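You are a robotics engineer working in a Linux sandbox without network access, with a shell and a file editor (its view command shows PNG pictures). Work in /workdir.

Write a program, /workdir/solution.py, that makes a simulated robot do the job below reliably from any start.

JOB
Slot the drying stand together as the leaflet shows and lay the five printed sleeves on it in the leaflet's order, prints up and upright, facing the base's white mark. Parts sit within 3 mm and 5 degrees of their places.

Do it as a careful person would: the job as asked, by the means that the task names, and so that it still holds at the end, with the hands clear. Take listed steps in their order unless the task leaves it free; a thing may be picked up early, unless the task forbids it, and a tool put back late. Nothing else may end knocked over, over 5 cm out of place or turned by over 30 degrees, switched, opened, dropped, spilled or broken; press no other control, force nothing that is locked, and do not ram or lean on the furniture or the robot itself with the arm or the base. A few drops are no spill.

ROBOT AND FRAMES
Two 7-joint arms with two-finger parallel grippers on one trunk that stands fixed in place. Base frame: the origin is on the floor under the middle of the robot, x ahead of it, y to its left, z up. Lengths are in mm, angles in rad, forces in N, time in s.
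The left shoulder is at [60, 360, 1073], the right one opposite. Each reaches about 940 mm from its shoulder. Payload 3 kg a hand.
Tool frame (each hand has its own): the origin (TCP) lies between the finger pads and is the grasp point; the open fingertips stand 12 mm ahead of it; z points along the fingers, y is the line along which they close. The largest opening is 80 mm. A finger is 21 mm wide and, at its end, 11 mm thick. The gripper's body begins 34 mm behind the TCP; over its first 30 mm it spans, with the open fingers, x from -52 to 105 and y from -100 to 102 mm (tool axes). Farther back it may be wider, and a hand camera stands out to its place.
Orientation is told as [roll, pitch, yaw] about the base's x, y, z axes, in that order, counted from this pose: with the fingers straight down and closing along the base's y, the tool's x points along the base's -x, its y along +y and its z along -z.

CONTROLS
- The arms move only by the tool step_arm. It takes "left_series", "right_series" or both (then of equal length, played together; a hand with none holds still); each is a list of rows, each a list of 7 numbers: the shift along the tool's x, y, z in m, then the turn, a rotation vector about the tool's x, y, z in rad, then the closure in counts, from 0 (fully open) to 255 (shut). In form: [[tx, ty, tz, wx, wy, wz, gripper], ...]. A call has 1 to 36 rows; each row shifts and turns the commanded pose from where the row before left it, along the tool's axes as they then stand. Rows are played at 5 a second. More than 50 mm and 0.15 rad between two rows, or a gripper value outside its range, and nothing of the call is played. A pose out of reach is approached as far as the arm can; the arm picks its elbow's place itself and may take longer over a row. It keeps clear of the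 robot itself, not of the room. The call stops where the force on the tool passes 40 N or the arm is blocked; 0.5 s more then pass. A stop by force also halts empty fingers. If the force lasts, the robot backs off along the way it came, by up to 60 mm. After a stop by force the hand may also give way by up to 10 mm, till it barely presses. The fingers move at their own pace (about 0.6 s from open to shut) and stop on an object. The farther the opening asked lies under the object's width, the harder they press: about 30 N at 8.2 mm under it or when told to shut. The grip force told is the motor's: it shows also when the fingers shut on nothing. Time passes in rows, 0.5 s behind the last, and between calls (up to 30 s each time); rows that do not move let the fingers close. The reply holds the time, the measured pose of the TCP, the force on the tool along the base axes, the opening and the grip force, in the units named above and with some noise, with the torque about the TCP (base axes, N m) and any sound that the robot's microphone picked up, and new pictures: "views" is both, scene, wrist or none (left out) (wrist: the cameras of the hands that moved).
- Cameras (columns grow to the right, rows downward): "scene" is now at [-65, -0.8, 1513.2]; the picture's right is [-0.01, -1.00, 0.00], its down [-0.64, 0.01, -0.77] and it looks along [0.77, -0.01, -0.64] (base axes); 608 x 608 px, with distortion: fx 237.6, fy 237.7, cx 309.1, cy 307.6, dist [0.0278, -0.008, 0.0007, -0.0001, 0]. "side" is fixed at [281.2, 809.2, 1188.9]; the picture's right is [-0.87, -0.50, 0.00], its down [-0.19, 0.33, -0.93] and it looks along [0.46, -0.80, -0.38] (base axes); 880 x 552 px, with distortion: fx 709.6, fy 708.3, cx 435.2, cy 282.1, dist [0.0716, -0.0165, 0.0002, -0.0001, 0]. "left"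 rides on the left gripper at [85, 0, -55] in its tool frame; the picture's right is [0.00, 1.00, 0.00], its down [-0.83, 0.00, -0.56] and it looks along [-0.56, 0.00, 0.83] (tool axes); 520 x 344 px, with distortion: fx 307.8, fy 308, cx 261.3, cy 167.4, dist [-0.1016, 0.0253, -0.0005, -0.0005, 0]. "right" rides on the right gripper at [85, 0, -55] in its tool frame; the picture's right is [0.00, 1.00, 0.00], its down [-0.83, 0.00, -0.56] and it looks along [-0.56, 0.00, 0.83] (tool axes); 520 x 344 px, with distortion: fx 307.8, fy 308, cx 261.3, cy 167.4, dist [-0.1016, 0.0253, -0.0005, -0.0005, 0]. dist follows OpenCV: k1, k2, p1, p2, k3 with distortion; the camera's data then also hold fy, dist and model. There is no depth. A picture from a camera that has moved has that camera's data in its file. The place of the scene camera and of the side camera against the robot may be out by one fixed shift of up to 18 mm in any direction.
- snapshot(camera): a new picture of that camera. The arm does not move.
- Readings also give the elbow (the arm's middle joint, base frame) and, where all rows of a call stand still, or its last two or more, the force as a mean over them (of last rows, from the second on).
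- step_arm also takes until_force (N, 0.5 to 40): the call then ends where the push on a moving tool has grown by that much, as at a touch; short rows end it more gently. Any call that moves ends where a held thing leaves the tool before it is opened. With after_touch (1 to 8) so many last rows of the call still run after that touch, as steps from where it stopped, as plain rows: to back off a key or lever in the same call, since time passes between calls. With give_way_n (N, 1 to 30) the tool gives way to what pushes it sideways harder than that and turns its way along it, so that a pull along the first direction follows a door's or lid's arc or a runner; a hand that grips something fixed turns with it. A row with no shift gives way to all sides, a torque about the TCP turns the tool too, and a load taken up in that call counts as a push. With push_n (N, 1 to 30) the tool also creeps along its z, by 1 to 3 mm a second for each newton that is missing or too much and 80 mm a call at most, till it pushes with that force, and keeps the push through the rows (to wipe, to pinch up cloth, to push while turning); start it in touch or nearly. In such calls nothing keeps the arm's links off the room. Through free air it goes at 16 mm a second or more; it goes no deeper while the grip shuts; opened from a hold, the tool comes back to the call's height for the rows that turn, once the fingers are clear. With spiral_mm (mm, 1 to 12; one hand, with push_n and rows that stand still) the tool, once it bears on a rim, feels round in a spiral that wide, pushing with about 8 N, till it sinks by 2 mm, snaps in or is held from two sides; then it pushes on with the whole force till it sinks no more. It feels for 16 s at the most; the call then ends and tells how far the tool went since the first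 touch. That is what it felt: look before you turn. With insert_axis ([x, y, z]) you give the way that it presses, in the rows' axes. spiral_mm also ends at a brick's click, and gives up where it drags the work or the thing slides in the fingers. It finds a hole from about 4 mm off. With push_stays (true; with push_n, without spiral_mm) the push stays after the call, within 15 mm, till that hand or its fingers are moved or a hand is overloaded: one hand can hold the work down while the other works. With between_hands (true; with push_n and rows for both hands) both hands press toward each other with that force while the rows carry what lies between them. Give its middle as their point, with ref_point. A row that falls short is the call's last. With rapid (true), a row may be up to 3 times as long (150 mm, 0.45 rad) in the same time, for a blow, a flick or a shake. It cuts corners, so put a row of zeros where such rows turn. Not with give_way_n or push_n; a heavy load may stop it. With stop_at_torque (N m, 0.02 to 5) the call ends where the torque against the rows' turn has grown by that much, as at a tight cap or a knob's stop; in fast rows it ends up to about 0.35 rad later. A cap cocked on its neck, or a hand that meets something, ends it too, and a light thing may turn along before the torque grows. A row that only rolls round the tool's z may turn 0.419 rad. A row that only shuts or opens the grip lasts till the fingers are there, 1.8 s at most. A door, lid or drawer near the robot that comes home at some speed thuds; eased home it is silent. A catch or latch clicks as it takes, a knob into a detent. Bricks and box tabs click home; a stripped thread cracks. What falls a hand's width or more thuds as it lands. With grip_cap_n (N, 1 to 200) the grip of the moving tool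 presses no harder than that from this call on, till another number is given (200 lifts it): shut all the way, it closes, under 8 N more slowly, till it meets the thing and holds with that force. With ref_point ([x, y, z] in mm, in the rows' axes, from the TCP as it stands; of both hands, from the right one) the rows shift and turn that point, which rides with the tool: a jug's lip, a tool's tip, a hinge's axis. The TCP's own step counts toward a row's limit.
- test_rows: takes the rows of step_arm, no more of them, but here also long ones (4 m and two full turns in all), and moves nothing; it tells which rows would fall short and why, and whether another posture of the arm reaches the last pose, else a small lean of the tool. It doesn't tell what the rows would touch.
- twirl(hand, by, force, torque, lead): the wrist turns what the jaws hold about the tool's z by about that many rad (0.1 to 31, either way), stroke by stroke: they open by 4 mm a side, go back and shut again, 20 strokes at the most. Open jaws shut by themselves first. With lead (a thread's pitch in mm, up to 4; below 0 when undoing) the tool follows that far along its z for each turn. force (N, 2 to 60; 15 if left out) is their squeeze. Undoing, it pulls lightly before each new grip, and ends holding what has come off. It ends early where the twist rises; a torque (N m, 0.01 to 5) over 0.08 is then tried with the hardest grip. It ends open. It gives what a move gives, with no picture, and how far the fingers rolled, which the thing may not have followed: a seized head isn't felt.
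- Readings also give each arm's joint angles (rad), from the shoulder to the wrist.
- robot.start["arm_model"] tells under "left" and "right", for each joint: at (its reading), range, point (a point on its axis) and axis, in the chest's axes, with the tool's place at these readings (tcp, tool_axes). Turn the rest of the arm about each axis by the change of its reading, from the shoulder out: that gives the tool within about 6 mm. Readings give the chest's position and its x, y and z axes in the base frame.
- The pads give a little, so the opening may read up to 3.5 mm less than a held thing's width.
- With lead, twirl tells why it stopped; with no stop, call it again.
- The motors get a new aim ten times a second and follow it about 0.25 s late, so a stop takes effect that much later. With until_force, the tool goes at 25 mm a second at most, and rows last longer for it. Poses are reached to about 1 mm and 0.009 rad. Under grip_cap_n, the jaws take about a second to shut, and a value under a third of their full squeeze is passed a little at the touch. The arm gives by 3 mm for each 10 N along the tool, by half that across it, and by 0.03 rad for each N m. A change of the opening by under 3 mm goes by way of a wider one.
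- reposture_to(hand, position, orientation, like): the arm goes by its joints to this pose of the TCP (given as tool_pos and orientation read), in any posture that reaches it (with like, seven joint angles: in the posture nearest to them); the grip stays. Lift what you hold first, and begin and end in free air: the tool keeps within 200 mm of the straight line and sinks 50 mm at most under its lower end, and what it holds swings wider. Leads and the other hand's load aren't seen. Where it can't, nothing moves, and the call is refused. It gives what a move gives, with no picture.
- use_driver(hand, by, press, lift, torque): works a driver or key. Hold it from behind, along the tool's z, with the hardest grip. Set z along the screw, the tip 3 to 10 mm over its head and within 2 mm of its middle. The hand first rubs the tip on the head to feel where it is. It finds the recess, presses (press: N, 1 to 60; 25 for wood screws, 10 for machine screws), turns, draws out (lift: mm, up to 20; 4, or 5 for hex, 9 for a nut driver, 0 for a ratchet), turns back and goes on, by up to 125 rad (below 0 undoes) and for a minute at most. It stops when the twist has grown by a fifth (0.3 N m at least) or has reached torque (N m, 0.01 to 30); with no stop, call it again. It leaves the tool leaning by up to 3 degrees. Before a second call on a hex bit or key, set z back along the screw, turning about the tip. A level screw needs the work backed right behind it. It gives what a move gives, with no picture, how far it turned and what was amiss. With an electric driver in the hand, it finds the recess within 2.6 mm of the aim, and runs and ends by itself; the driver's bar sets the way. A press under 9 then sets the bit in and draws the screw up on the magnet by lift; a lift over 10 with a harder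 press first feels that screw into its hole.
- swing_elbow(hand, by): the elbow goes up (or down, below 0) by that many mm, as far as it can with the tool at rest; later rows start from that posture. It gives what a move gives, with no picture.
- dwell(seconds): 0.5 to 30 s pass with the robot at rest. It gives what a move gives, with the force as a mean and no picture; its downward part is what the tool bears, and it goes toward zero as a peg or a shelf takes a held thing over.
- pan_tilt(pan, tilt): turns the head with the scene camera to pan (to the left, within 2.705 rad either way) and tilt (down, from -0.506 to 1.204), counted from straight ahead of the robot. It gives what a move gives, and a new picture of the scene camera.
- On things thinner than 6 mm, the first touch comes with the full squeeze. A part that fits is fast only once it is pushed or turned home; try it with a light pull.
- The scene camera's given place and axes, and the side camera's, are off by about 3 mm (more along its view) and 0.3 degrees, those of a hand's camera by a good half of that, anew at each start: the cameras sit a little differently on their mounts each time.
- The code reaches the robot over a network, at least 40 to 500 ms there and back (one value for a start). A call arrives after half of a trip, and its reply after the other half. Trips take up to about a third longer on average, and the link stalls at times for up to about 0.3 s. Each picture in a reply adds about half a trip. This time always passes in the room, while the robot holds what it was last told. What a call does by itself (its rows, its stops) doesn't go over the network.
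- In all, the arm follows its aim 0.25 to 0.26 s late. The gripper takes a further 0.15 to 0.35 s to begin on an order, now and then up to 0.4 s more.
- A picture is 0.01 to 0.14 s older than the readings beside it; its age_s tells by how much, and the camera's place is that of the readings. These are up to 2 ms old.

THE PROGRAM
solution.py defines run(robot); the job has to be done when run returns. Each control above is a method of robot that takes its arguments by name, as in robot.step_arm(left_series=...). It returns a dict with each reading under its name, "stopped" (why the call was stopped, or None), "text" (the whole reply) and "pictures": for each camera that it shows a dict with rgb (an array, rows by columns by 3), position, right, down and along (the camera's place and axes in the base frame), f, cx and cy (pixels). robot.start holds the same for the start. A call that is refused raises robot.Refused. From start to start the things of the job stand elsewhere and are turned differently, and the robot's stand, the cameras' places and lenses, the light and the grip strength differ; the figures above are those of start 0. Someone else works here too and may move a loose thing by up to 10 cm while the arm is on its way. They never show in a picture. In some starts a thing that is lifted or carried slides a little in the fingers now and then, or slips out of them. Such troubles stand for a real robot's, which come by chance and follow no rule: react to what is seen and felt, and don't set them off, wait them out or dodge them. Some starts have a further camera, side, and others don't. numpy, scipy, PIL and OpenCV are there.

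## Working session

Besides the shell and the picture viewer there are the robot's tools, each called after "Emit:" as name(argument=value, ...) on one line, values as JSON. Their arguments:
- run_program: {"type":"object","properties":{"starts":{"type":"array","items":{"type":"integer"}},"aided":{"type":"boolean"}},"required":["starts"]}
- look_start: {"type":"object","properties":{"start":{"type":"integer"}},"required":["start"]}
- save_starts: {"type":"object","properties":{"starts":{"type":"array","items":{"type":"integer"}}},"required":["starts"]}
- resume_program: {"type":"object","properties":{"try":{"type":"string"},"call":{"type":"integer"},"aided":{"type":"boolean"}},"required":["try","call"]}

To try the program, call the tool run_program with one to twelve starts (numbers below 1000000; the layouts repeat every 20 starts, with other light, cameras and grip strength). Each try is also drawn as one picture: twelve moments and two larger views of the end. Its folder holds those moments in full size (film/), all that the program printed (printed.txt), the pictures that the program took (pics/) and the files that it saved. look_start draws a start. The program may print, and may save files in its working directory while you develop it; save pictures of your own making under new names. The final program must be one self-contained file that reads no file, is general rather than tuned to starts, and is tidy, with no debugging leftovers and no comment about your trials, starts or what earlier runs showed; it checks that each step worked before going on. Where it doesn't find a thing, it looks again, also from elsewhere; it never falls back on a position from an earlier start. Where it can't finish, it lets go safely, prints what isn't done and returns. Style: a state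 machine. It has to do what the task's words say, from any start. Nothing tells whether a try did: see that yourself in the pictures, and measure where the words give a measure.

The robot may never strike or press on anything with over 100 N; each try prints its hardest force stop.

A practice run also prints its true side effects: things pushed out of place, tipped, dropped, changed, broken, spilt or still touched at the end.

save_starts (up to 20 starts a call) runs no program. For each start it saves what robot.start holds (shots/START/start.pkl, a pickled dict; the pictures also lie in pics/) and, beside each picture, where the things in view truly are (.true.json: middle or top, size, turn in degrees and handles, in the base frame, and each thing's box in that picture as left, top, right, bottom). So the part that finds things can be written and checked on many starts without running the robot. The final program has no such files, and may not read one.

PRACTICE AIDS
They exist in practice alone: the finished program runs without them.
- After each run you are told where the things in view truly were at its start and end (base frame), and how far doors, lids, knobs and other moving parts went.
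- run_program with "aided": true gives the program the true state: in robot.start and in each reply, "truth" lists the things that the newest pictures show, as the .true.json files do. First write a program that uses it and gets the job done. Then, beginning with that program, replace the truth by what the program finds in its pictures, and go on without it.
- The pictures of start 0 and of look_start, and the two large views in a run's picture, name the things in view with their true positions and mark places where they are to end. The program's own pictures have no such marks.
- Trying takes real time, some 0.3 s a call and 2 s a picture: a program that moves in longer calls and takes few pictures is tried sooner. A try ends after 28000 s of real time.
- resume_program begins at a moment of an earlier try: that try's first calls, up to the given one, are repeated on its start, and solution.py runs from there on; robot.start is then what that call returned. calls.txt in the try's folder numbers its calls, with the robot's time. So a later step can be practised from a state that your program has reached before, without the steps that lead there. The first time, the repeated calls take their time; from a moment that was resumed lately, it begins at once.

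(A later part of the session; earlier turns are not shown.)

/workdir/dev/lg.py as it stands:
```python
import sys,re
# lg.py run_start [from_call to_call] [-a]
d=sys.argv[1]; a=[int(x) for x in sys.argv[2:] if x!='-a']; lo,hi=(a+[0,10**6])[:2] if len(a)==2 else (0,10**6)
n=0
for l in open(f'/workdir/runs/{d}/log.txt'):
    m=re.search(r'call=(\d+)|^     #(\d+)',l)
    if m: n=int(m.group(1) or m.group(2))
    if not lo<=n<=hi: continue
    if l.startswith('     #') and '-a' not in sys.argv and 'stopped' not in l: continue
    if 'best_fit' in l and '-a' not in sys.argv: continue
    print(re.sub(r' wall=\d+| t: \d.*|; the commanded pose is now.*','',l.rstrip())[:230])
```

Emit:
run_program(starts=[100,101,102,103,104,105,106,107,108,109])

```text
start 100: the program ran to its end; ended at 643 s after 327 calls; force stops 0; side effects: none; picture: runs/022_start100/film.png
truly, at the start (base frame, mm): stand base middle [730.0, -9.0, 753.0], turned -4.0 degrees; cross bearer middle [762.0, 274.0, 772.0], turned 0.0 degrees; cross bearer middle [762.0, 238.0, 772.0], turned 0.0 degrees; cross bearer middle [762.0, 202.0, 772.0], turned 0.0 degrees; toothed rail middle [762.0, 346.0, 776.0], turned 0.0 degrees; side guard middle [762.0, 418.0, 776.0], turned 0.0 degrees; toothed rail middle [762.0, 310.0, 776.0], turned 0.0 degrees; side guard middle [762.0, 382.0, 776.0], turned 0.0 degrees; orange printed sleeve middle [842.0, -330.0, 759.0], turned -93.0 degrees; green printed sleeve middle [639.0, -318.0, 759.0], turned -93.0 degrees; purple printed sleeve middle [910.0, -333.0, 759.0], turned -93.0 degrees; red printed sleeve middle [775.0, -326.0, 759.0], turned -93.0 degrees; blue printed sleeve middle [707.0, -322.0, 759.0], turned -93.0 degrees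; sleeve board middle [775.0, -326.0, 749.0], turned -93.0 degrees; slat board middle [762.0, 310.0, 749.0], turned -90.0 degrees
truly, at the end (base frame, mm): stand base middle [730.0, -9.0, 753.0], turned -4.0 degrees; cross bearer middle [892.0, 277.0, 757.0], turned -2.0 degrees; cross bearer middle [730.0, -9.0, 779.0], turned -4.0 degrees; cross bearer middle [724.0, -109.0, 779.0], turned -4.0 degrees; toothed rail middle [762.0, 346.0, 776.0], turned 0.0 degrees; side guard middle [762.0, 418.0, 776.0], turned 0.0 degrees; toothed rail middle [762.0, 314.0, 776.0], turned 0.0 degrees; side guard middle [762.0, 382.0, 776.0], turned 0.0 degrees; orange printed sleeve middle [842.0, -330.0, 759.0], turned -93.0 degrees; green printed sleeve middle [639.0, -318.0, 759.0], turned -93.0 degrees; purple printed sleeve middle [910.0, -333.0, 759.0], turned -93.0 degrees; red printed sleeve middle [775.0, -326.0, 759.0], turned -93.0 degrees; blue printed sleeve middle [707.0, -322.0, 759.0], turned -93.0 degrees
carry: the bearer has left the fingers
not done: bearer, rail, rail, guard, guard, blue, red, purple, green, orange

start 101: the program ran to its end; ended at 847 s after 455 calls; force stops 0; side effects: none; picture: runs/022_start101/film.png
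truly, at the start (base frame, mm): stand base middle [459.0, 39.0, 753.0], turned -91.0 degrees; cross bearer middle [462.0, 324.0, 772.0], turned 0.0 degrees; cross bearer middle [462.0, 288.0, 772.0], turned 0.0 degrees; cross bearer middle [462.0, 252.0, 772.0], turned 0.0 degrees; toothed rail middle [462.0, 396.0, 776.0], turned 0.0 degrees; side guard middle [462.0, 468.0, 776.0], turned 0.0 degrees; toothed rail middle [462.0, 360.0, 776.0], turned 0.0 degrees; side guard middle [462.0, 432.0, 776.0], turned 0.0 degrees; orange printed sleeve middle [528.0, -263.0, 759.0], turned -90.0 degrees; green printed sleeve middle [324.0, -263.0, 759.0], turned -90.0 degrees; purple printed sleeve middle [596.0, -263.0, 759.0], turned -90.0 degrees; red printed sleeve middle [460.0, -263.0, 759.0], turned -90.0 degrees; blue printed sleeve middle [392.0, -263.0, 759.0], turned -90.0 degrees; slat board middle [462.0, 360.0, 749.0], turned -90.0 degrees; sleeve board middle [460.0, -263.0, 749.0], turned -90.0 degrees; leaflet middle [798.0, 75.0, 873.0], turned -92.0 degrees
truly, at the end (base frame, mm): stand base middle [459.0, 39.0, 753.0], turned -91.0 degrees; cross bearer middle [359.0, 41.0, 779.0], turned -91.0 degrees; cross bearer middle [459.0, 39.0, 779.0], turned -91.0 degrees; cross bearer middle [559.0, 37.0, 779.0], turned -91.0 degrees; toothed rail middle [460.0, 109.0, 803.0], turned -1.0 degrees; side guard middle [462.0, 171.0, 803.0], turned -1.0 degrees; toothed rail middle [458.0, -31.0, 803.0], turned -1.0 degrees; side guard middle [456.0, -94.0, 803.0], turned -1.0 degrees; orange printed sleeve middle [362.0, 41.0, 821.0], turned -91.0 degrees; green printed sleeve middle [412.0, 39.0, 821.0], turned -91.0 degrees; purple printed sleeve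 middle [462.0, 38.0, 821.0], turned -91.0 degrees; red printed sleeve middle [512.0, 36.0, 821.0], turned -91.0 degrees; blue printed sleeve middle [562.0, 36.0, 821.0], turned -91.0 degrees; slat board middle [462.0, 360.0, 749.0], turned -90.0 degrees; sleeve board middle [460.0, -263.0, 749.0], turned -90.0 degrees
all done

start 102: the program ran to its end; ended at 787 s after 463 calls; force stops 0; side effects: none; picture: runs/022_start102/film.png
truly, at the start (base frame, mm): stand base middle [503.0, 105.0, 753.0], turned -90.0 degrees; cross bearer middle [522.0, 374.0, 772.0], turned -2.0 degrees; cross bearer middle [520.0, 338.0, 772.0], turned -2.0 degrees; cross bearer middle [519.0, 302.0, 772.0], turned -2.0 degrees; toothed rail middle [525.0, 445.0, 776.0], turned -2.0 degrees; side guard middle [527.0, 517.0, 776.0], turned -2.0 degrees; toothed rail middle [523.0, 409.0, 776.0], turned -2.0 degrees; side guard middle [526.0, 481.0, 776.0], turned -2.0 degrees; orange printed sleeve middle [600.0, -210.0, 759.0], turned -95.0 degrees; green printed sleeve middle [397.0, -193.0, 759.0], turned -95.0 degrees; purple printed sleeve middle [668.0, -216.0, 759.0], turned -95.0 degrees; red printed sleeve middle [532.0, -205.0, 759.0], turned -95.0 degrees; blue printed sleeve middle [465.0, -199.0, 759.0], turned -95.0 degrees; slat board middle [523.0, 409.0, 749.0], turned -92.0 degrees; sleeve board middle [532.0, -205.0, 749.0], turned -95.0 degrees; leaflet middle [840.0, 80.0, 873.0], turned -88.0 degrees
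truly, at the end (base frame, mm): stand base middle [503.0, 105.0, 753.0], turned -90.0 degrees; cross bearer middle [403.0, 105.0, 779.0], turned -90.0 degrees; cross bearer middle [503.0, 105.0, 779.0], turned -90.0 degrees; cross bearer middle [603.0, 106.0, 779.0], turned -90.0 degrees; toothed rail middle [503.0, 175.0, 803.0], turned 0.0 degrees; side guard middle [503.0, 238.0, 803.0], turned 0.0 degrees; toothed rail middle [504.0, 35.0, 803.0], turned 0.0 degrees; side guard middle [504.0, -28.0, 803.0], turned 0.0 degrees; orange printed sleeve middle [407.0, 103.0, 821.0], turned -90.0 degrees; green printed sleeve middle [457.0, 105.0, 821.0], turned -90.0 degrees; purple printed sleeve middle [507.0, 104.0, 821.0], turned -90.0 degrees; red printed sleeve middle [557.0, 104.0, 821.0], turned -90.0 degrees; blue printed sleeve middle [607.0, 105.0, 821.0], turned -90.0 degrees; slat board middle [523.0, 409.0, 749.0], turned -92.0 degrees; sleeve board middle [532.0, -205.0, 749.0], turned -95.0 degrees
pick: the bearer has left the fingers
all done

start 103: the program ran to its end; ended at 648 s after 427 calls; force stops 0; side effects: none; picture: runs/022_start103/film.png
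truly, at the start (base frame, mm): stand base middle [598.0, -50.0, 753.0], turned -91.0 degrees; cross bearer middle [621.0, 224.0, 772.0], turned 0.0 degrees; cross bearer middle [621.0, 188.0, 772.0], turned 0.0 degrees; cross bearer middle [620.0, 152.0, 772.0], turned 0.0 degrees; toothed rail middle [621.0, 296.0, 776.0], turned 0.0 degrees; side guard middle [621.0, 368.0, 776.0], turned 0.0 degrees; toothed rail middle [621.0, 260.0, 776.0], turned 0.0 degrees; side guard middle [621.0, 332.0, 776.0], turned 0.0 degrees; orange printed sleeve middle [682.0, -378.0, 759.0], turned -87.0 degrees; green printed sleeve middle [478.0, -390.0, 759.0], turned -87.0 degrees; purple printed sleeve middle [750.0, -375.0, 759.0], turned -87.0 degrees; red printed sleeve middle [614.0, -382.0, 759.0], turned -87.0 degrees; blue printed sleeve middle [546.0, -386.0, 759.0], turned -87.0 degrees; slat board middle [621.0, 260.0, 749.0], turned -90.0 degrees; sleeve board middle [614.0, -382.0, 749.0], turned -87.0 degrees
truly, at the end (base frame, mm): stand base middle [598.0, -50.0, 753.0], turned -91.0 degrees; cross bearer middle [498.0, -49.0, 779.0], turned -91.0 degrees; cross bearer middle [598.0, -51.0, 779.0], turned -91.0 degrees; cross bearer middle [698.0, -52.0, 779.0], turned -91.0 degrees; toothed rail middle [599.0, 19.0, 803.0], turned -1.0 degrees; side guard middle [600.0, 82.0, 803.0], turned -1.0 degrees; toothed rail middle [598.0, -121.0, 803.0], turned -1.0 degrees; side guard middle [597.0, -184.0, 803.0], turned -1.0 degrees; orange printed sleeve middle [502.0, -49.0, 821.0], turned -91.0 degrees; green printed sleeve middle [552.0, -50.0, 821.0], turned -91.0 degrees; purple printed sleeve middle [602.0, -52.0, 821.0], turned -91.0 degrees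; red printed sleeve middle [652.0, -51.0, 821.0], turned -91.0 degrees; blue printed sleeve middle [702.0, -52.0, 821.0], turned -91.0 degrees; sleeve board middle [614.0, -382.0, 749.0], turned -87.0 degrees
all done

start 104: the program ran to its end; ended at 754 s after 464 calls; force stops 0; side effects: none; picture: runs/022_start104/film.png
truly, at the start (base frame, mm): stand base middle [671.0, 104.0, 753.0], turned -88.0 degrees; cross bearer middle [676.0, 369.0, 772.0], turned 0.0 degrees; cross bearer middle [677.0, 333.0, 772.0], turned 0.0 degrees; cross bearer middle [677.0, 297.0, 772.0], turned 0.0 degrees; toothed rail middle [676.0, 441.0, 776.0], turned 0.0 degrees; side guard middle [675.0, 513.0, 776.0], turned 0.0 degrees; toothed rail middle [676.0, 405.0, 776.0], turned 0.0 degrees; side guard middle [676.0, 477.0, 776.0], turned 0.0 degrees; orange printed sleeve middle [725.0, -235.0, 759.0], turned -90.0 degrees; green printed sleeve middle [521.0, -235.0, 759.0], turned -90.0 degrees; purple printed sleeve middle [793.0, -235.0, 759.0], turned -90.0 degrees; red printed sleeve middle [657.0, -235.0, 759.0], turned -90.0 degrees; blue printed sleeve middle [589.0, -235.0, 759.0], turned -90.0 degrees; slat board middle [676.0, 405.0, 749.0], turned -90.0 degrees; sleeve board middle [657.0, -235.0, 749.0], turned -90.0 degrees
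truly, at the end (base frame, mm): stand base middle [671.0, 104.0, 753.0], turned -88.0 degrees; cross bearer middle [571.0, 100.0, 779.0], turned -88.0 degrees; cross bearer middle [671.0, 104.0, 779.0], turned -88.0 degrees; cross bearer middle [771.0, 108.0, 779.0], turned -88.0 degrees; toothed rail middle [669.0, 174.0, 803.0], turned 2.0 degrees; side guard middle [666.0, 237.0, 803.0], turned 2.0 degrees; toothed rail middle [674.0, 34.0, 803.0], turned 2.0 degrees; side guard middle [676.0, -29.0, 803.0], turned 3.0 degrees; orange printed sleeve middle [575.0, 100.0, 821.0], turned -88.0 degrees; green printed sleeve middle [625.0, 102.0, 821.0], turned -88.0 degrees; purple printed sleeve middle [675.0, 103.0, 821.0], turned -88.0 degrees; red printed sleeve middle [724.0, 106.0, 821.0], turned -88.0 degrees; blue printed sleeve middle [774.0, 109.0, 821.0], turned -88.0 degrees
review: the green has come out of its place
all done

start 105: the program ran to its end; ended at 753 s after 448 calls; force stops 0; side effects: none; picture: runs/022_start105/film.png
truly, at the start (base frame, mm): stand base middle [486.0, 113.0, 753.0], turned -90.0 degrees; cross bearer middle [462.0, 374.0, 772.0], turned 0.0 degrees; cross bearer middle [462.0, 338.0, 772.0], turned 0.0 degrees; cross bearer middle [462.0, 302.0, 772.0], turned 0.0 degrees; toothed rail middle [462.0, 446.0, 776.0], turned 0.0 degrees; side guard middle [462.0, 518.0, 776.0], turned 0.0 degrees; toothed rail middle [462.0, 410.0, 776.0], turned 0.0 degrees; side guard middle [462.0, 482.0, 776.0], turned 0.0 degrees; orange printed sleeve middle [537.0, -220.0, 759.0], turned -88.0 degrees; green printed sleeve middle [333.0, -228.0, 759.0], turned -88.0 degrees; purple printed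 sleeve middle [605.0, -218.0, 759.0], turned -88.0 degrees; red printed sleeve middle [469.0, -223.0, 759.0], turned -88.0 degrees; blue printed sleeve middle [401.0, -226.0, 759.0], turned -88.0 degrees; sleeve board middle [469.0, -223.0, 749.0], turned -88.0 degrees; slat board middle [462.0, 410.0, 749.0], turned -90.0 degrees; leaflet middle [788.0, 82.0, 873.0], turned -90.0 degrees
truly, at the end (base frame, mm): stand base middle [486.0, 113.0, 753.0], turned -90.0 degrees; cross bearer middle [386.0, 112.0, 779.0], turned -90.0 degrees; cross bearer middle [486.0, 112.0, 779.0], turned -90.0 degrees; cross bearer middle [586.0, 113.0, 779.0], turned -90.0 degrees; toothed rail middle [486.0, 182.0, 803.0], turned 0.0 degrees; side guard middle [486.0, 245.0, 803.0], turned 0.0 degrees; toothed rail middle [486.0, 42.0, 803.0], turned 0.0 degrees; side guard middle [486.0, -20.0, 803.0], turned 0.0 degrees; orange printed sleeve middle [390.0, 111.0, 821.0], turned -90.0 degrees; green printed sleeve middle [440.0, 111.0, 821.0], turned -90.0 degrees; purple printed sleeve middle [490.0, 111.0, 821.0], turned -90.0 degrees; red printed sleeve middle [540.0, 112.0, 821.0], turned -90.0 degrees; blue printed sleeve middle [590.0, 112.0, 821.0], turned -90.0 degrees; slat board middle [462.0, 410.0, 749.0], turned -90.0 degrees; sleeve board middle [469.0, -223.0, 749.0], turned -88.0 degrees
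all done

start 106: the program ran to its end; ended at 782 s after 455 calls; force stops 0; side effects: none; picture: runs/022_start106/film.png
truly, at the start (base frame, mm): stand base middle [687.0, -1.0, 753.0], turned -92.0 degrees; cross bearer middle [672.0, 277.0, 772.0], turned 3.0 degrees; cross bearer middle [674.0, 241.0, 772.0], turned 3.0 degrees; cross bearer middle [676.0, 205.0, 772.0], turned 3.0 degrees; toothed rail middle [667.0, 349.0, 776.0], turned 3.0 degrees; side guard middle [663.0, 421.0, 776.0], turned 3.0 degrees; toothed rail middle [669.0, 313.0, 776.0], turned 3.0 degrees; side guard middle [665.0, 385.0, 776.0], turned 3.0 degrees; orange printed sleeve middle [722.0, -339.0, 759.0], turned -92.0 degrees; green printed sleeve middle [518.0, -333.0, 759.0], turned -92.0 degrees; purple printed sleeve middle [790.0, -341.0, 759.0], turned -92.0 degrees; red printed sleeve middle [654.0, -337.0, 759.0], turned -92.0 degrees; blue printed sleeve middle [586.0, -335.0, 759.0], turned -92.0 degrees; slat board middle [669.0, 313.0, 749.0], turned -87.0 degrees; sleeve board middle [654.0, -337.0, 749.0], turned -92.0 degrees
truly, at the end (base frame, mm): stand base middle [685.0, 1.0, 753.0], turned -92.0 degrees; cross bearer middle [585.0, 4.0, 779.0], turned -92.0 degrees; cross bearer middle [685.0, 1.0, 779.0], turned -92.0 degrees; cross bearer middle [785.0, -2.0, 779.0], turned -92.0 degrees; toothed rail middle [688.0, 71.0, 803.0], turned -2.0 degrees; side guard middle [690.0, 134.0, 803.0], turned -2.0 degrees; toothed rail middle [682.0, -69.0, 803.0], turned -2.0 degrees; side guard middle [680.0, -132.0, 803.0], turned -2.0 degrees; orange printed sleeve middle [588.0, 4.0, 821.0], turned -92.0 degrees; green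 printed sleeve middle [638.0, 2.0, 821.0], turned -92.0 degrees; purple printed sleeve middle [688.0, 0.0, 821.0], turned -92.0 degrees; red printed sleeve middle [738.0, -1.0, 821.0], turned -92.0 degrees; blue printed sleeve middle [788.0, -3.0, 821.0], turned -92.0 degrees
all done

start 107: the program ran to its end; ended at 795 s after 425 calls; force stops 0; side effects: none; picture: runs/022_start107/film.png
truly, at the start (base frame, mm): stand base middle [589.0, -63.0, 753.0], turned -91.0 degrees; cross bearer middle [578.0, 227.0, 772.0], turned 1.0 degrees; cross bearer middle [579.0, 191.0, 772.0], turned 1.0 degrees; cross bearer middle [579.0, 155.0, 772.0], turned 1.0 degrees; toothed rail middle [577.0, 299.0, 776.0], turned 1.0 degrees; side guard middle [576.0, 370.0, 776.0], turned 1.0 degrees; toothed rail middle [578.0, 263.0, 776.0], turned 1.0 degrees; side guard middle [577.0, 335.0, 776.0], turned 1.0 degrees; orange printed sleeve middle [632.0, -363.0, 759.0], turned -89.0 degrees; green printed sleeve middle [428.0, -365.0, 759.0], turned -89.0 degrees; purple printed sleeve middle [700.0, -362.0, 759.0], turned -89.0 degrees; red printed sleeve middle [564.0, -364.0, 759.0], turned -89.0 degrees; blue printed sleeve middle [496.0, -365.0, 759.0], turned -89.0 degrees; sleeve board middle [564.0, -364.0, 749.0], turned -89.0 degrees; slat board middle [578.0, 263.0, 749.0], turned -89.0 degrees; leaflet middle [911.0, -31.0, 873.0], turned -85.0 degrees
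truly, at the end (base frame, mm): stand base middle [589.0, -63.0, 753.0], turned -91.0 degrees; cross bearer middle [489.0, -61.0, 779.0], turned -91.0 degrees; cross bearer middle [589.0, -62.0, 779.0], turned -91.0 degrees; cross bearer middle [689.0, -64.0, 779.0], turned -91.0 degrees; toothed rail middle [590.0, 8.0, 803.0], turned -1.0 degrees; side guard middle [592.0, 71.0, 803.0], turned -1.0 degrees; toothed rail middle [588.0, -132.0, 803.0], turned -1.0 degrees; side guard middle [586.0, -195.0, 803.0], turned -1.0 degrees; orange printed sleeve middle [492.0, -61.0, 821.0], turned -91.0 degrees; green printed sleeve middle [542.0, -63.0, 821.0], turned -91.0 degrees; purple printed sleeve middle [592.0, -63.0, 821.0], turned -91.0 degrees; red printed sleeve middle [642.0, -64.0, 821.0], turned -91.0 degrees; blue printed sleeve middle [692.0, -65.0, 821.0], turned -91.0 degrees; sleeve board middle [564.0, -364.0, 749.0], turned -89.0 degrees; slat board middle [578.0, 262.0, 749.0], turned -89.0 degrees
all done

start 108: the program ran to its end; ended at 832 s after 492 calls; force stops 0; side effects: none; picture: runs/022_start108/film.png
truly, at the start (base frame, mm): stand base middle [564.0, -60.0, 753.0], turned -93.0 degrees; cross bearer middle [562.0, 224.0, 772.0], turned 0.0 degrees; cross bearer middle [562.0, 188.0, 772.0], turned 0.0 degrees; cross bearer middle [562.0, 152.0, 772.0], turned 0.0 degrees; toothed rail middle [562.0, 296.0, 776.0], turned 0.0 degrees; side guard middle [562.0, 368.0, 776.0], turned 0.0 degrees; toothed rail middle [562.0, 260.0, 776.0], turned 0.0 degrees; side guard middle [562.0, 332.0, 776.0], turned 0.0 degrees; orange printed sleeve middle [654.0, -372.0, 759.0], turned -92.0 degrees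; green printed sleeve middle [451.0, -364.0, 759.0], turned -92.0 degrees; purple printed sleeve middle [722.0, -374.0, 759.0], turned -92.0 degrees; red printed sleeve middle [587.0, -369.0, 759.0], turned -92.0 degrees; blue printed sleeve middle [519.0, -366.0, 759.0], turned -92.0 degrees; sleeve board middle [587.0, -369.0, 749.0], turned -92.0 degrees; slat board middle [562.0, 260.0, 749.0], turned -90.0 degrees
truly, at the end (base frame, mm): stand base middle [565.0, -59.0, 753.0], turned -93.0 degrees; cross bearer middle [465.0, -55.0, 779.0], turned -93.0 degrees; cross bearer middle [565.0, -59.0, 779.0], turned -93.0 degrees; cross bearer middle [665.0, -64.0, 779.0], turned -93.0 degrees; toothed rail middle [569.0, 11.0, 803.0], turned -3.0 degrees; side guard middle [572.0, 73.0, 803.0], turned -3.0 degrees; toothed rail middle [561.0, -129.0, 803.0], turned -3.0 degrees; side guard middle [559.0, -192.0, 803.0], turned -3.0 degrees; orange printed sleeve middle [468.0, -56.0, 821.0], turned -93.0 degrees; green printed sleeve middle [518.0, -57.0, 821.0], turned -93.0 degrees; purple printed sleeve middle [568.0, -61.0, 821.0], turned -93.0 degrees; red printed sleeve middle [618.0, -63.0, 821.0], turned -93.0 degrees; blue printed sleeve middle [668.0, -65.0, 821.0], turned -93.0 degrees; sleeve board middle [587.0, -369.0, 749.0], turned -92.0 degrees; slat board middle [562.0, 260.0, 749.0], turned -90.0 degrees
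carry: the blue has left the fingers
pick: the red has left the fingers
all done

start 109: the program ran to its end; ended at 695 s after 424 calls; force stops 0; side effects: none; picture: runs/022_start109/film.png
truly, at the start (base frame, mm): stand base middle [497.0, -46.0, 753.0], turned -86.0 degrees; cross bearer middle [512.0, 224.0, 772.0], turned 0.0 degrees; cross bearer middle [512.0, 188.0, 772.0], turned 0.0 degrees; cross bearer middle [512.0, 152.0, 772.0], turned 0.0 degrees; toothed rail middle [512.0, 296.0, 776.0], turned 0.0 degrees; side guard middle [512.0, 368.0, 776.0], turned 0.0 degrees; toothed rail middle [512.0, 260.0, 776.0], turned 0.0 degrees; side guard middle [512.0, 332.0, 776.0], turned 0.0 degrees; orange printed sleeve middle [592.0, -387.0, 759.0], turned -92.0 degrees; green printed sleeve middle [388.0, -379.0, 759.0], turned -92.0 degrees; purple printed sleeve middle [660.0, -389.0, 759.0], turned -92.0 degrees; red printed sleeve middle [524.0, -384.0, 759.0], turned -92.0 degrees; blue printed sleeve middle [456.0, -381.0, 759.0], turned -92.0 degrees; sleeve board middle [524.0, -384.0, 749.0], turned -92.0 degrees; leaflet middle [824.0, -38.0, 873.0], turned -87.0 degrees; slat board middle [512.0, 260.0, 749.0], turned -90.0 degrees
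truly, at the end (base frame, mm): stand base middle [497.0, -46.0, 753.0], turned -86.0 degrees; cross bearer middle [397.0, -53.0, 779.0], turned -86.0 degrees; cross bearer middle [497.0, -46.0, 779.0], turned -86.0 degrees; cross bearer middle [597.0, -39.0, 779.0], turned -86.0 degrees; toothed rail middle [492.0, 24.0, 803.0], turned 4.0 degrees; side guard middle [488.0, 87.0, 803.0], turned 4.0 degrees; toothed rail middle [502.0, -116.0, 803.0], turned 4.0 degrees; side guard middle [506.0, -179.0, 803.0], turned 4.0 degrees; orange printed sleeve middle [401.0, -53.0, 821.0], turned -86.0 degrees; green printed sleeve middle [451.0, -49.0, 821.0], turned -86.0 degrees; purple printed sleeve middle [500.0, -47.0, 821.0], turned -86.0 degrees; red printed sleeve middle [550.0, -43.0, 821.0], turned -86.0 degrees; blue printed sleeve middle [600.0, -40.0, 821.0], turned -86.0 degrees; sleeve board middle [524.0, -384.0, 749.0], turned -92.0 degrees; slat board middle [512.0, 260.0, 749.0], turned -90.0 degrees; green t-shirt middle [548.0, 587.0, 766.0]
all done
```

```bash
cd /workdir && ls runs | tail -15 && wc -l src/*.py && python3 dev/lg.py 022_start100 | tail -120
```

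```text
020_start47
021_start42
021_start46
021_start48
021_start49
022_start100
022_start101
022_start102
022_start103
022_start104
022_start105
022_start106
022_start107
022_start108
022_start109
    18 src/a_head.py
    54 src/b_geometry.py
   184 src/c_shapes.py
   324 src/d_vision.py
   285 src/e_hand.py
   385 src/f_bench.py
   314 src/g_plan.py
   333 src/h_job.py
   102 src/z_debug.py
  1999 total
CHOOSE bearer call=106 t=176.4
CHOOSE bearer call=106 t=176.4
PLAN bearer call=106 t=176.4
   plan bearer left  grip [ 0.   0.  37.5] [[-1.0, 0.0, -0.0], [0.0, 0.0, -1.0]] 15 slack [84, 63]
PICK bearer call=108 t=179.6
   refit bearer [-0.30 -0.04 0.09|0.17 -0.05 0.03] 0.88
CARRY bearer call=117 t=193.3
     #118 left n=8 to [736.6  90.3 834. ] err [ 2.2 14.9 36.2] [-0.1   0.24  0.02] F[-0.2, -2.0, -0.7] open 0.0 g29.1  stopped in row 8 (left hand): the held thing left the tool
   SETBACK the bearer has left the fingers
RECOVER bearer call=118 t=195.4
CHOOSE bearer call=121 t=199.6
FIND bearer call=121 t=199.6
   stand (730.5,-9.6,767.0|-3.7,0.0) 0.87
   sought bearer (762.3,270.1,757.1|0.0,52.7) 0.89
   refit rail [0.03 -0.04 -0.06|-8.68 -0.00 0.03] 0.93
   gone []
CHOOSE bearer call=134 t=214.2
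PLAN bearer call=134 t=214.2
SHOVE bearer call=135 t=214.2
   shove left bearer [38.  0.  0.] (588.2,288.9,776.7|90.0,180.0) False
FIND bearer call=142 t=250.1
   stand (730.2,-9.4,767.0|-3.7,0.0) 0.87
   sought bearer (794.5,270.3,757.7|0.1,52.4) 0.85
   refit rail [-0.21 -1.19 0.54|-1.42 0.05 -0.01] 0.88
   gone []
CHOOSE bearer call=155 t=266.4
PLAN bearer call=155 t=266.4
SHOVE bearer call=156 t=266.4
   shove left bearer [38.  0.  0.] (620.4,288.9,777.6|90.1,180.0) False
FIND bearer call=163 t=300.4
   stand (730.0,-9.3,767.0|-3.8,0.0) 0.84
   sought bearer (827.7,270.1,757.3|-0.0,52.5) 0.86
   refit rail [0.05 0.02 -0.38|0.04 0.01 -0.02] 0.88
   gone []
CHOOSE bearer call=176 t=314.5
PLAN bearer call=176 t=314.5
SHOVE bearer call=177 t=314.5
   shove left bearer [38. -0. -0.] (653.8,289.0,777.7|90.0,180.0) False
FIND bearer call=185 t=350.6
   stand (730.2,-9.2,767.0|-3.9,0.0) 0.84
   sought bearer (862.0,269.5,754.8|179.4,53.6) 0.87
   refit rail [0.06 0.00 -0.01|-0.11 0.08 -0.02] 0.9
   refit rail [-0.08 0.08 0.14|-0.62 -0.02 -0.02] 0.9
   gone []
CHOOSE bearer call=199 t=368.4
PLAN bearer call=199 t=368.4
SHOVE bearer call=200 t=368.4
   shove left bearer [ -0.3 -30.    0. ] (859.9,288.9,786.5|133.4,165.0) True
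     #204 left n=13 to [859.9 288.9 774.5] err [ 0.9 -2.1 20.2] [0.07 0.18 0.14] F[-0.8, -1.0, -0.2] open 0.0 g29.5 {'until_force': 3} stopped in row 8 (left hand): the force on the tool changed by as much as was asked; the comman
FIND bearer call=206 t=393.9
   stand (730.2,-9.2,767.0|-3.7,0.0) 0.83
   sought bearer (862.2,269.5,754.5|179.4,53.7) 0.88
   refit rail [-0.35 0.63 -0.17|0.83 0.09 0.06] 0.88
   refit rail [-0.07 0.20 -0.04|0.24 0.12 0.06] 0.89
   gone []
CHOOSE bearer call=219 t=409.8
PLAN bearer call=219 t=409.8
SHOVE bearer call=220 t=409.8
   shove left bearer [ -0.3 -30.    0. ] (860.2,288.9,786.2|133.4,165.0) True
     #224 left n=13 to [860.2 288.9 774.2] err [-0.9 -0.2 22. ] [ 0.06  0.02 -0.23] F[1.2, -0.5, 0.6] open 0.1 g29.5 {'until_force': 3} stopped in row 8 (left hand): the force on the tool changed by as much as was asked; the comma
FIND bearer call=226 t=439.7
   stand (730.3,-9.2,767.0|-3.8,0.0) 0.83
   sought bearer (863.5,269.6,754.3|-0.6,52.6) 0.88
   refit rail [0.12 -0.12 0.02|0.61 -0.02 -0.04] 0.87
   gone []
CHOOSE bearer call=239 t=454.2
PLAN bearer call=239 t=454.2
SHOVE bearer call=240 t=454.2
   shove left bearer [38.  -0.4 -0. ] (691.5,290.2,783.2|89.4,180.0) False
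FIND bearer call=246 t=486.8
   stand (730.2,-9.6,767.0|-3.7,0.0) 0.86
   sought bearer (887.8,257.3,756.8|-0.6,89.8) 0.87
   refit rail [-0.03 -0.13 -0.17|-0.12 -0.05 0.01] 0.86
   gone []
CHOOSE bearer call=256 t=498.5
PLAN bearer call=256 t=498.5
SHOVE bearer call=257 t=498.5
   shove left bearer [ -0.3 -30.    0. ] (885.0,281.4,773.5|133.4,165.0) True
     #260 left n=13 to [885.  281.4 761.5] err [-2.   0.9 16.7] [-0.4   0.02 -0.37] F[-0.8, -0.1, 0.9] open 0.0 g30.0 {'until_force': 3} stopped in row 9 (left hand): the force on the tool changed by as much as was asked; the comm
FIND bearer call=262 t=517.9
   stand (730.2,-9.2,767.0|-3.8,0.0) 0.84
   sought bearer (888.2,254.1,755.2|-2.3,84.0) 0.88
   refit rail [-0.11 0.33 0.50|0.32 0.08 0.04] 0.86
   gone []
CHOOSE bearer call=271 t=526.9
PLAN bearer call=271 t=526.9
SHOVE bearer call=272 t=526.9
   shove left bearer [ -1.2 -30.    0. ] (886.2,278.0,774.3|131.7,165.0) True
     #275 left n=13 to [886.2 278.  762.3] err [-0.9  0.5 16.1] [0.19 0.02 0.21] F[0.6, -0.1, 0.1] open 0.1 g29.6 {'until_force': 3} stopped in row 9 (left hand): the force on the tool changed by as much as was asked; the commande
FIND bearer call=277 t=544.2
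   stand (729.8,-9.1,767.0|-3.8,0.0) 0.84
   sought bearer (888.9,254.2,755.4|177.8,85.4) 0.89
   refit rail [-0.23 0.10 -0.23|0.07 0.03 0.02] 0.87
   gone []
CHOOSE bearer call=286 t=553.7
PLAN bearer call=286 t=553.7
SHOVE bearer call=287 t=553.7
   shove left bearer [ -1.2 -30.    0. ] (886.8,278.2,773.9|131.8,165.0) True
     #290 left n=13 to [886.8 278.2 761.9] err [ 0.3 -0.8 16.1] [-0.28  0.13 -0.14] F[0.1, -0.4, -0.3] open 0.0 g25.5 {'until_force': 3} stopped in row 10 (left hand): the force on the tool changed by as much as was asked; the com
FIND bearer call=292 t=573.8
   stand (730.1,-9.5,767.0|-3.8,0.0) 0.85
   sought bearer (889.9,253.7,755.1|-2.4,84.4) 0.87
   refit rail [0.29 -0.28 -0.05|-0.09 -0.04 0.02] 0.85
   gone []
CHOOSE bearer call=301 t=583.4
PLAN bearer call=301 t=583.4
SHOVE bearer call=302 t=583.4
   shove left bearer [ -1.2 -30.    0. ] (888.0,277.6,774.0|131.7,165.0) True
     #305 left n=13 to [888.  277.6 762. ] err [-0.4 -0.3 16.1] [ 0.15  0.23 -0.08] F[0.2, -0.7, 0.6] open 0.0 g28.7 {'until_force': 3} stopped in row 10 (left hand): the force on the tool changed by as much as was asked; the comm
FIND bearer call=307 t=602.4
   stand (730.1,-9.4,767.0|-3.7,0.0) 0.87
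   sought bearer (890.7,253.7,755.5|177.7,85.3) 0.87
   refit rail [-0.11 -0.01 0.02|0.06 -0.00 -0.00] 0.85
   gone []
CHOOSE bearer call=316 t=612.0
PLAN bearer call=316 t=612.0
SHOVE bearer call=317 t=612.0
   shove left bearer [ -1.2 -30.    0. ] (888.7,277.6,774.0|131.7,165.0) True
     #320 left n=13 to [888.7 277.6 762. ] err [ 1.4 -0.2 15.7] [ 0.11  0.11 -0.22] F[0.4, -0.2, 0.1] open 0.0 g26.1 {'until_force': 3} stopped in row 10 (left hand): the force on the tool changed by as much as was asked; the comm
LEAVE bearer call=322 t=633.5
```

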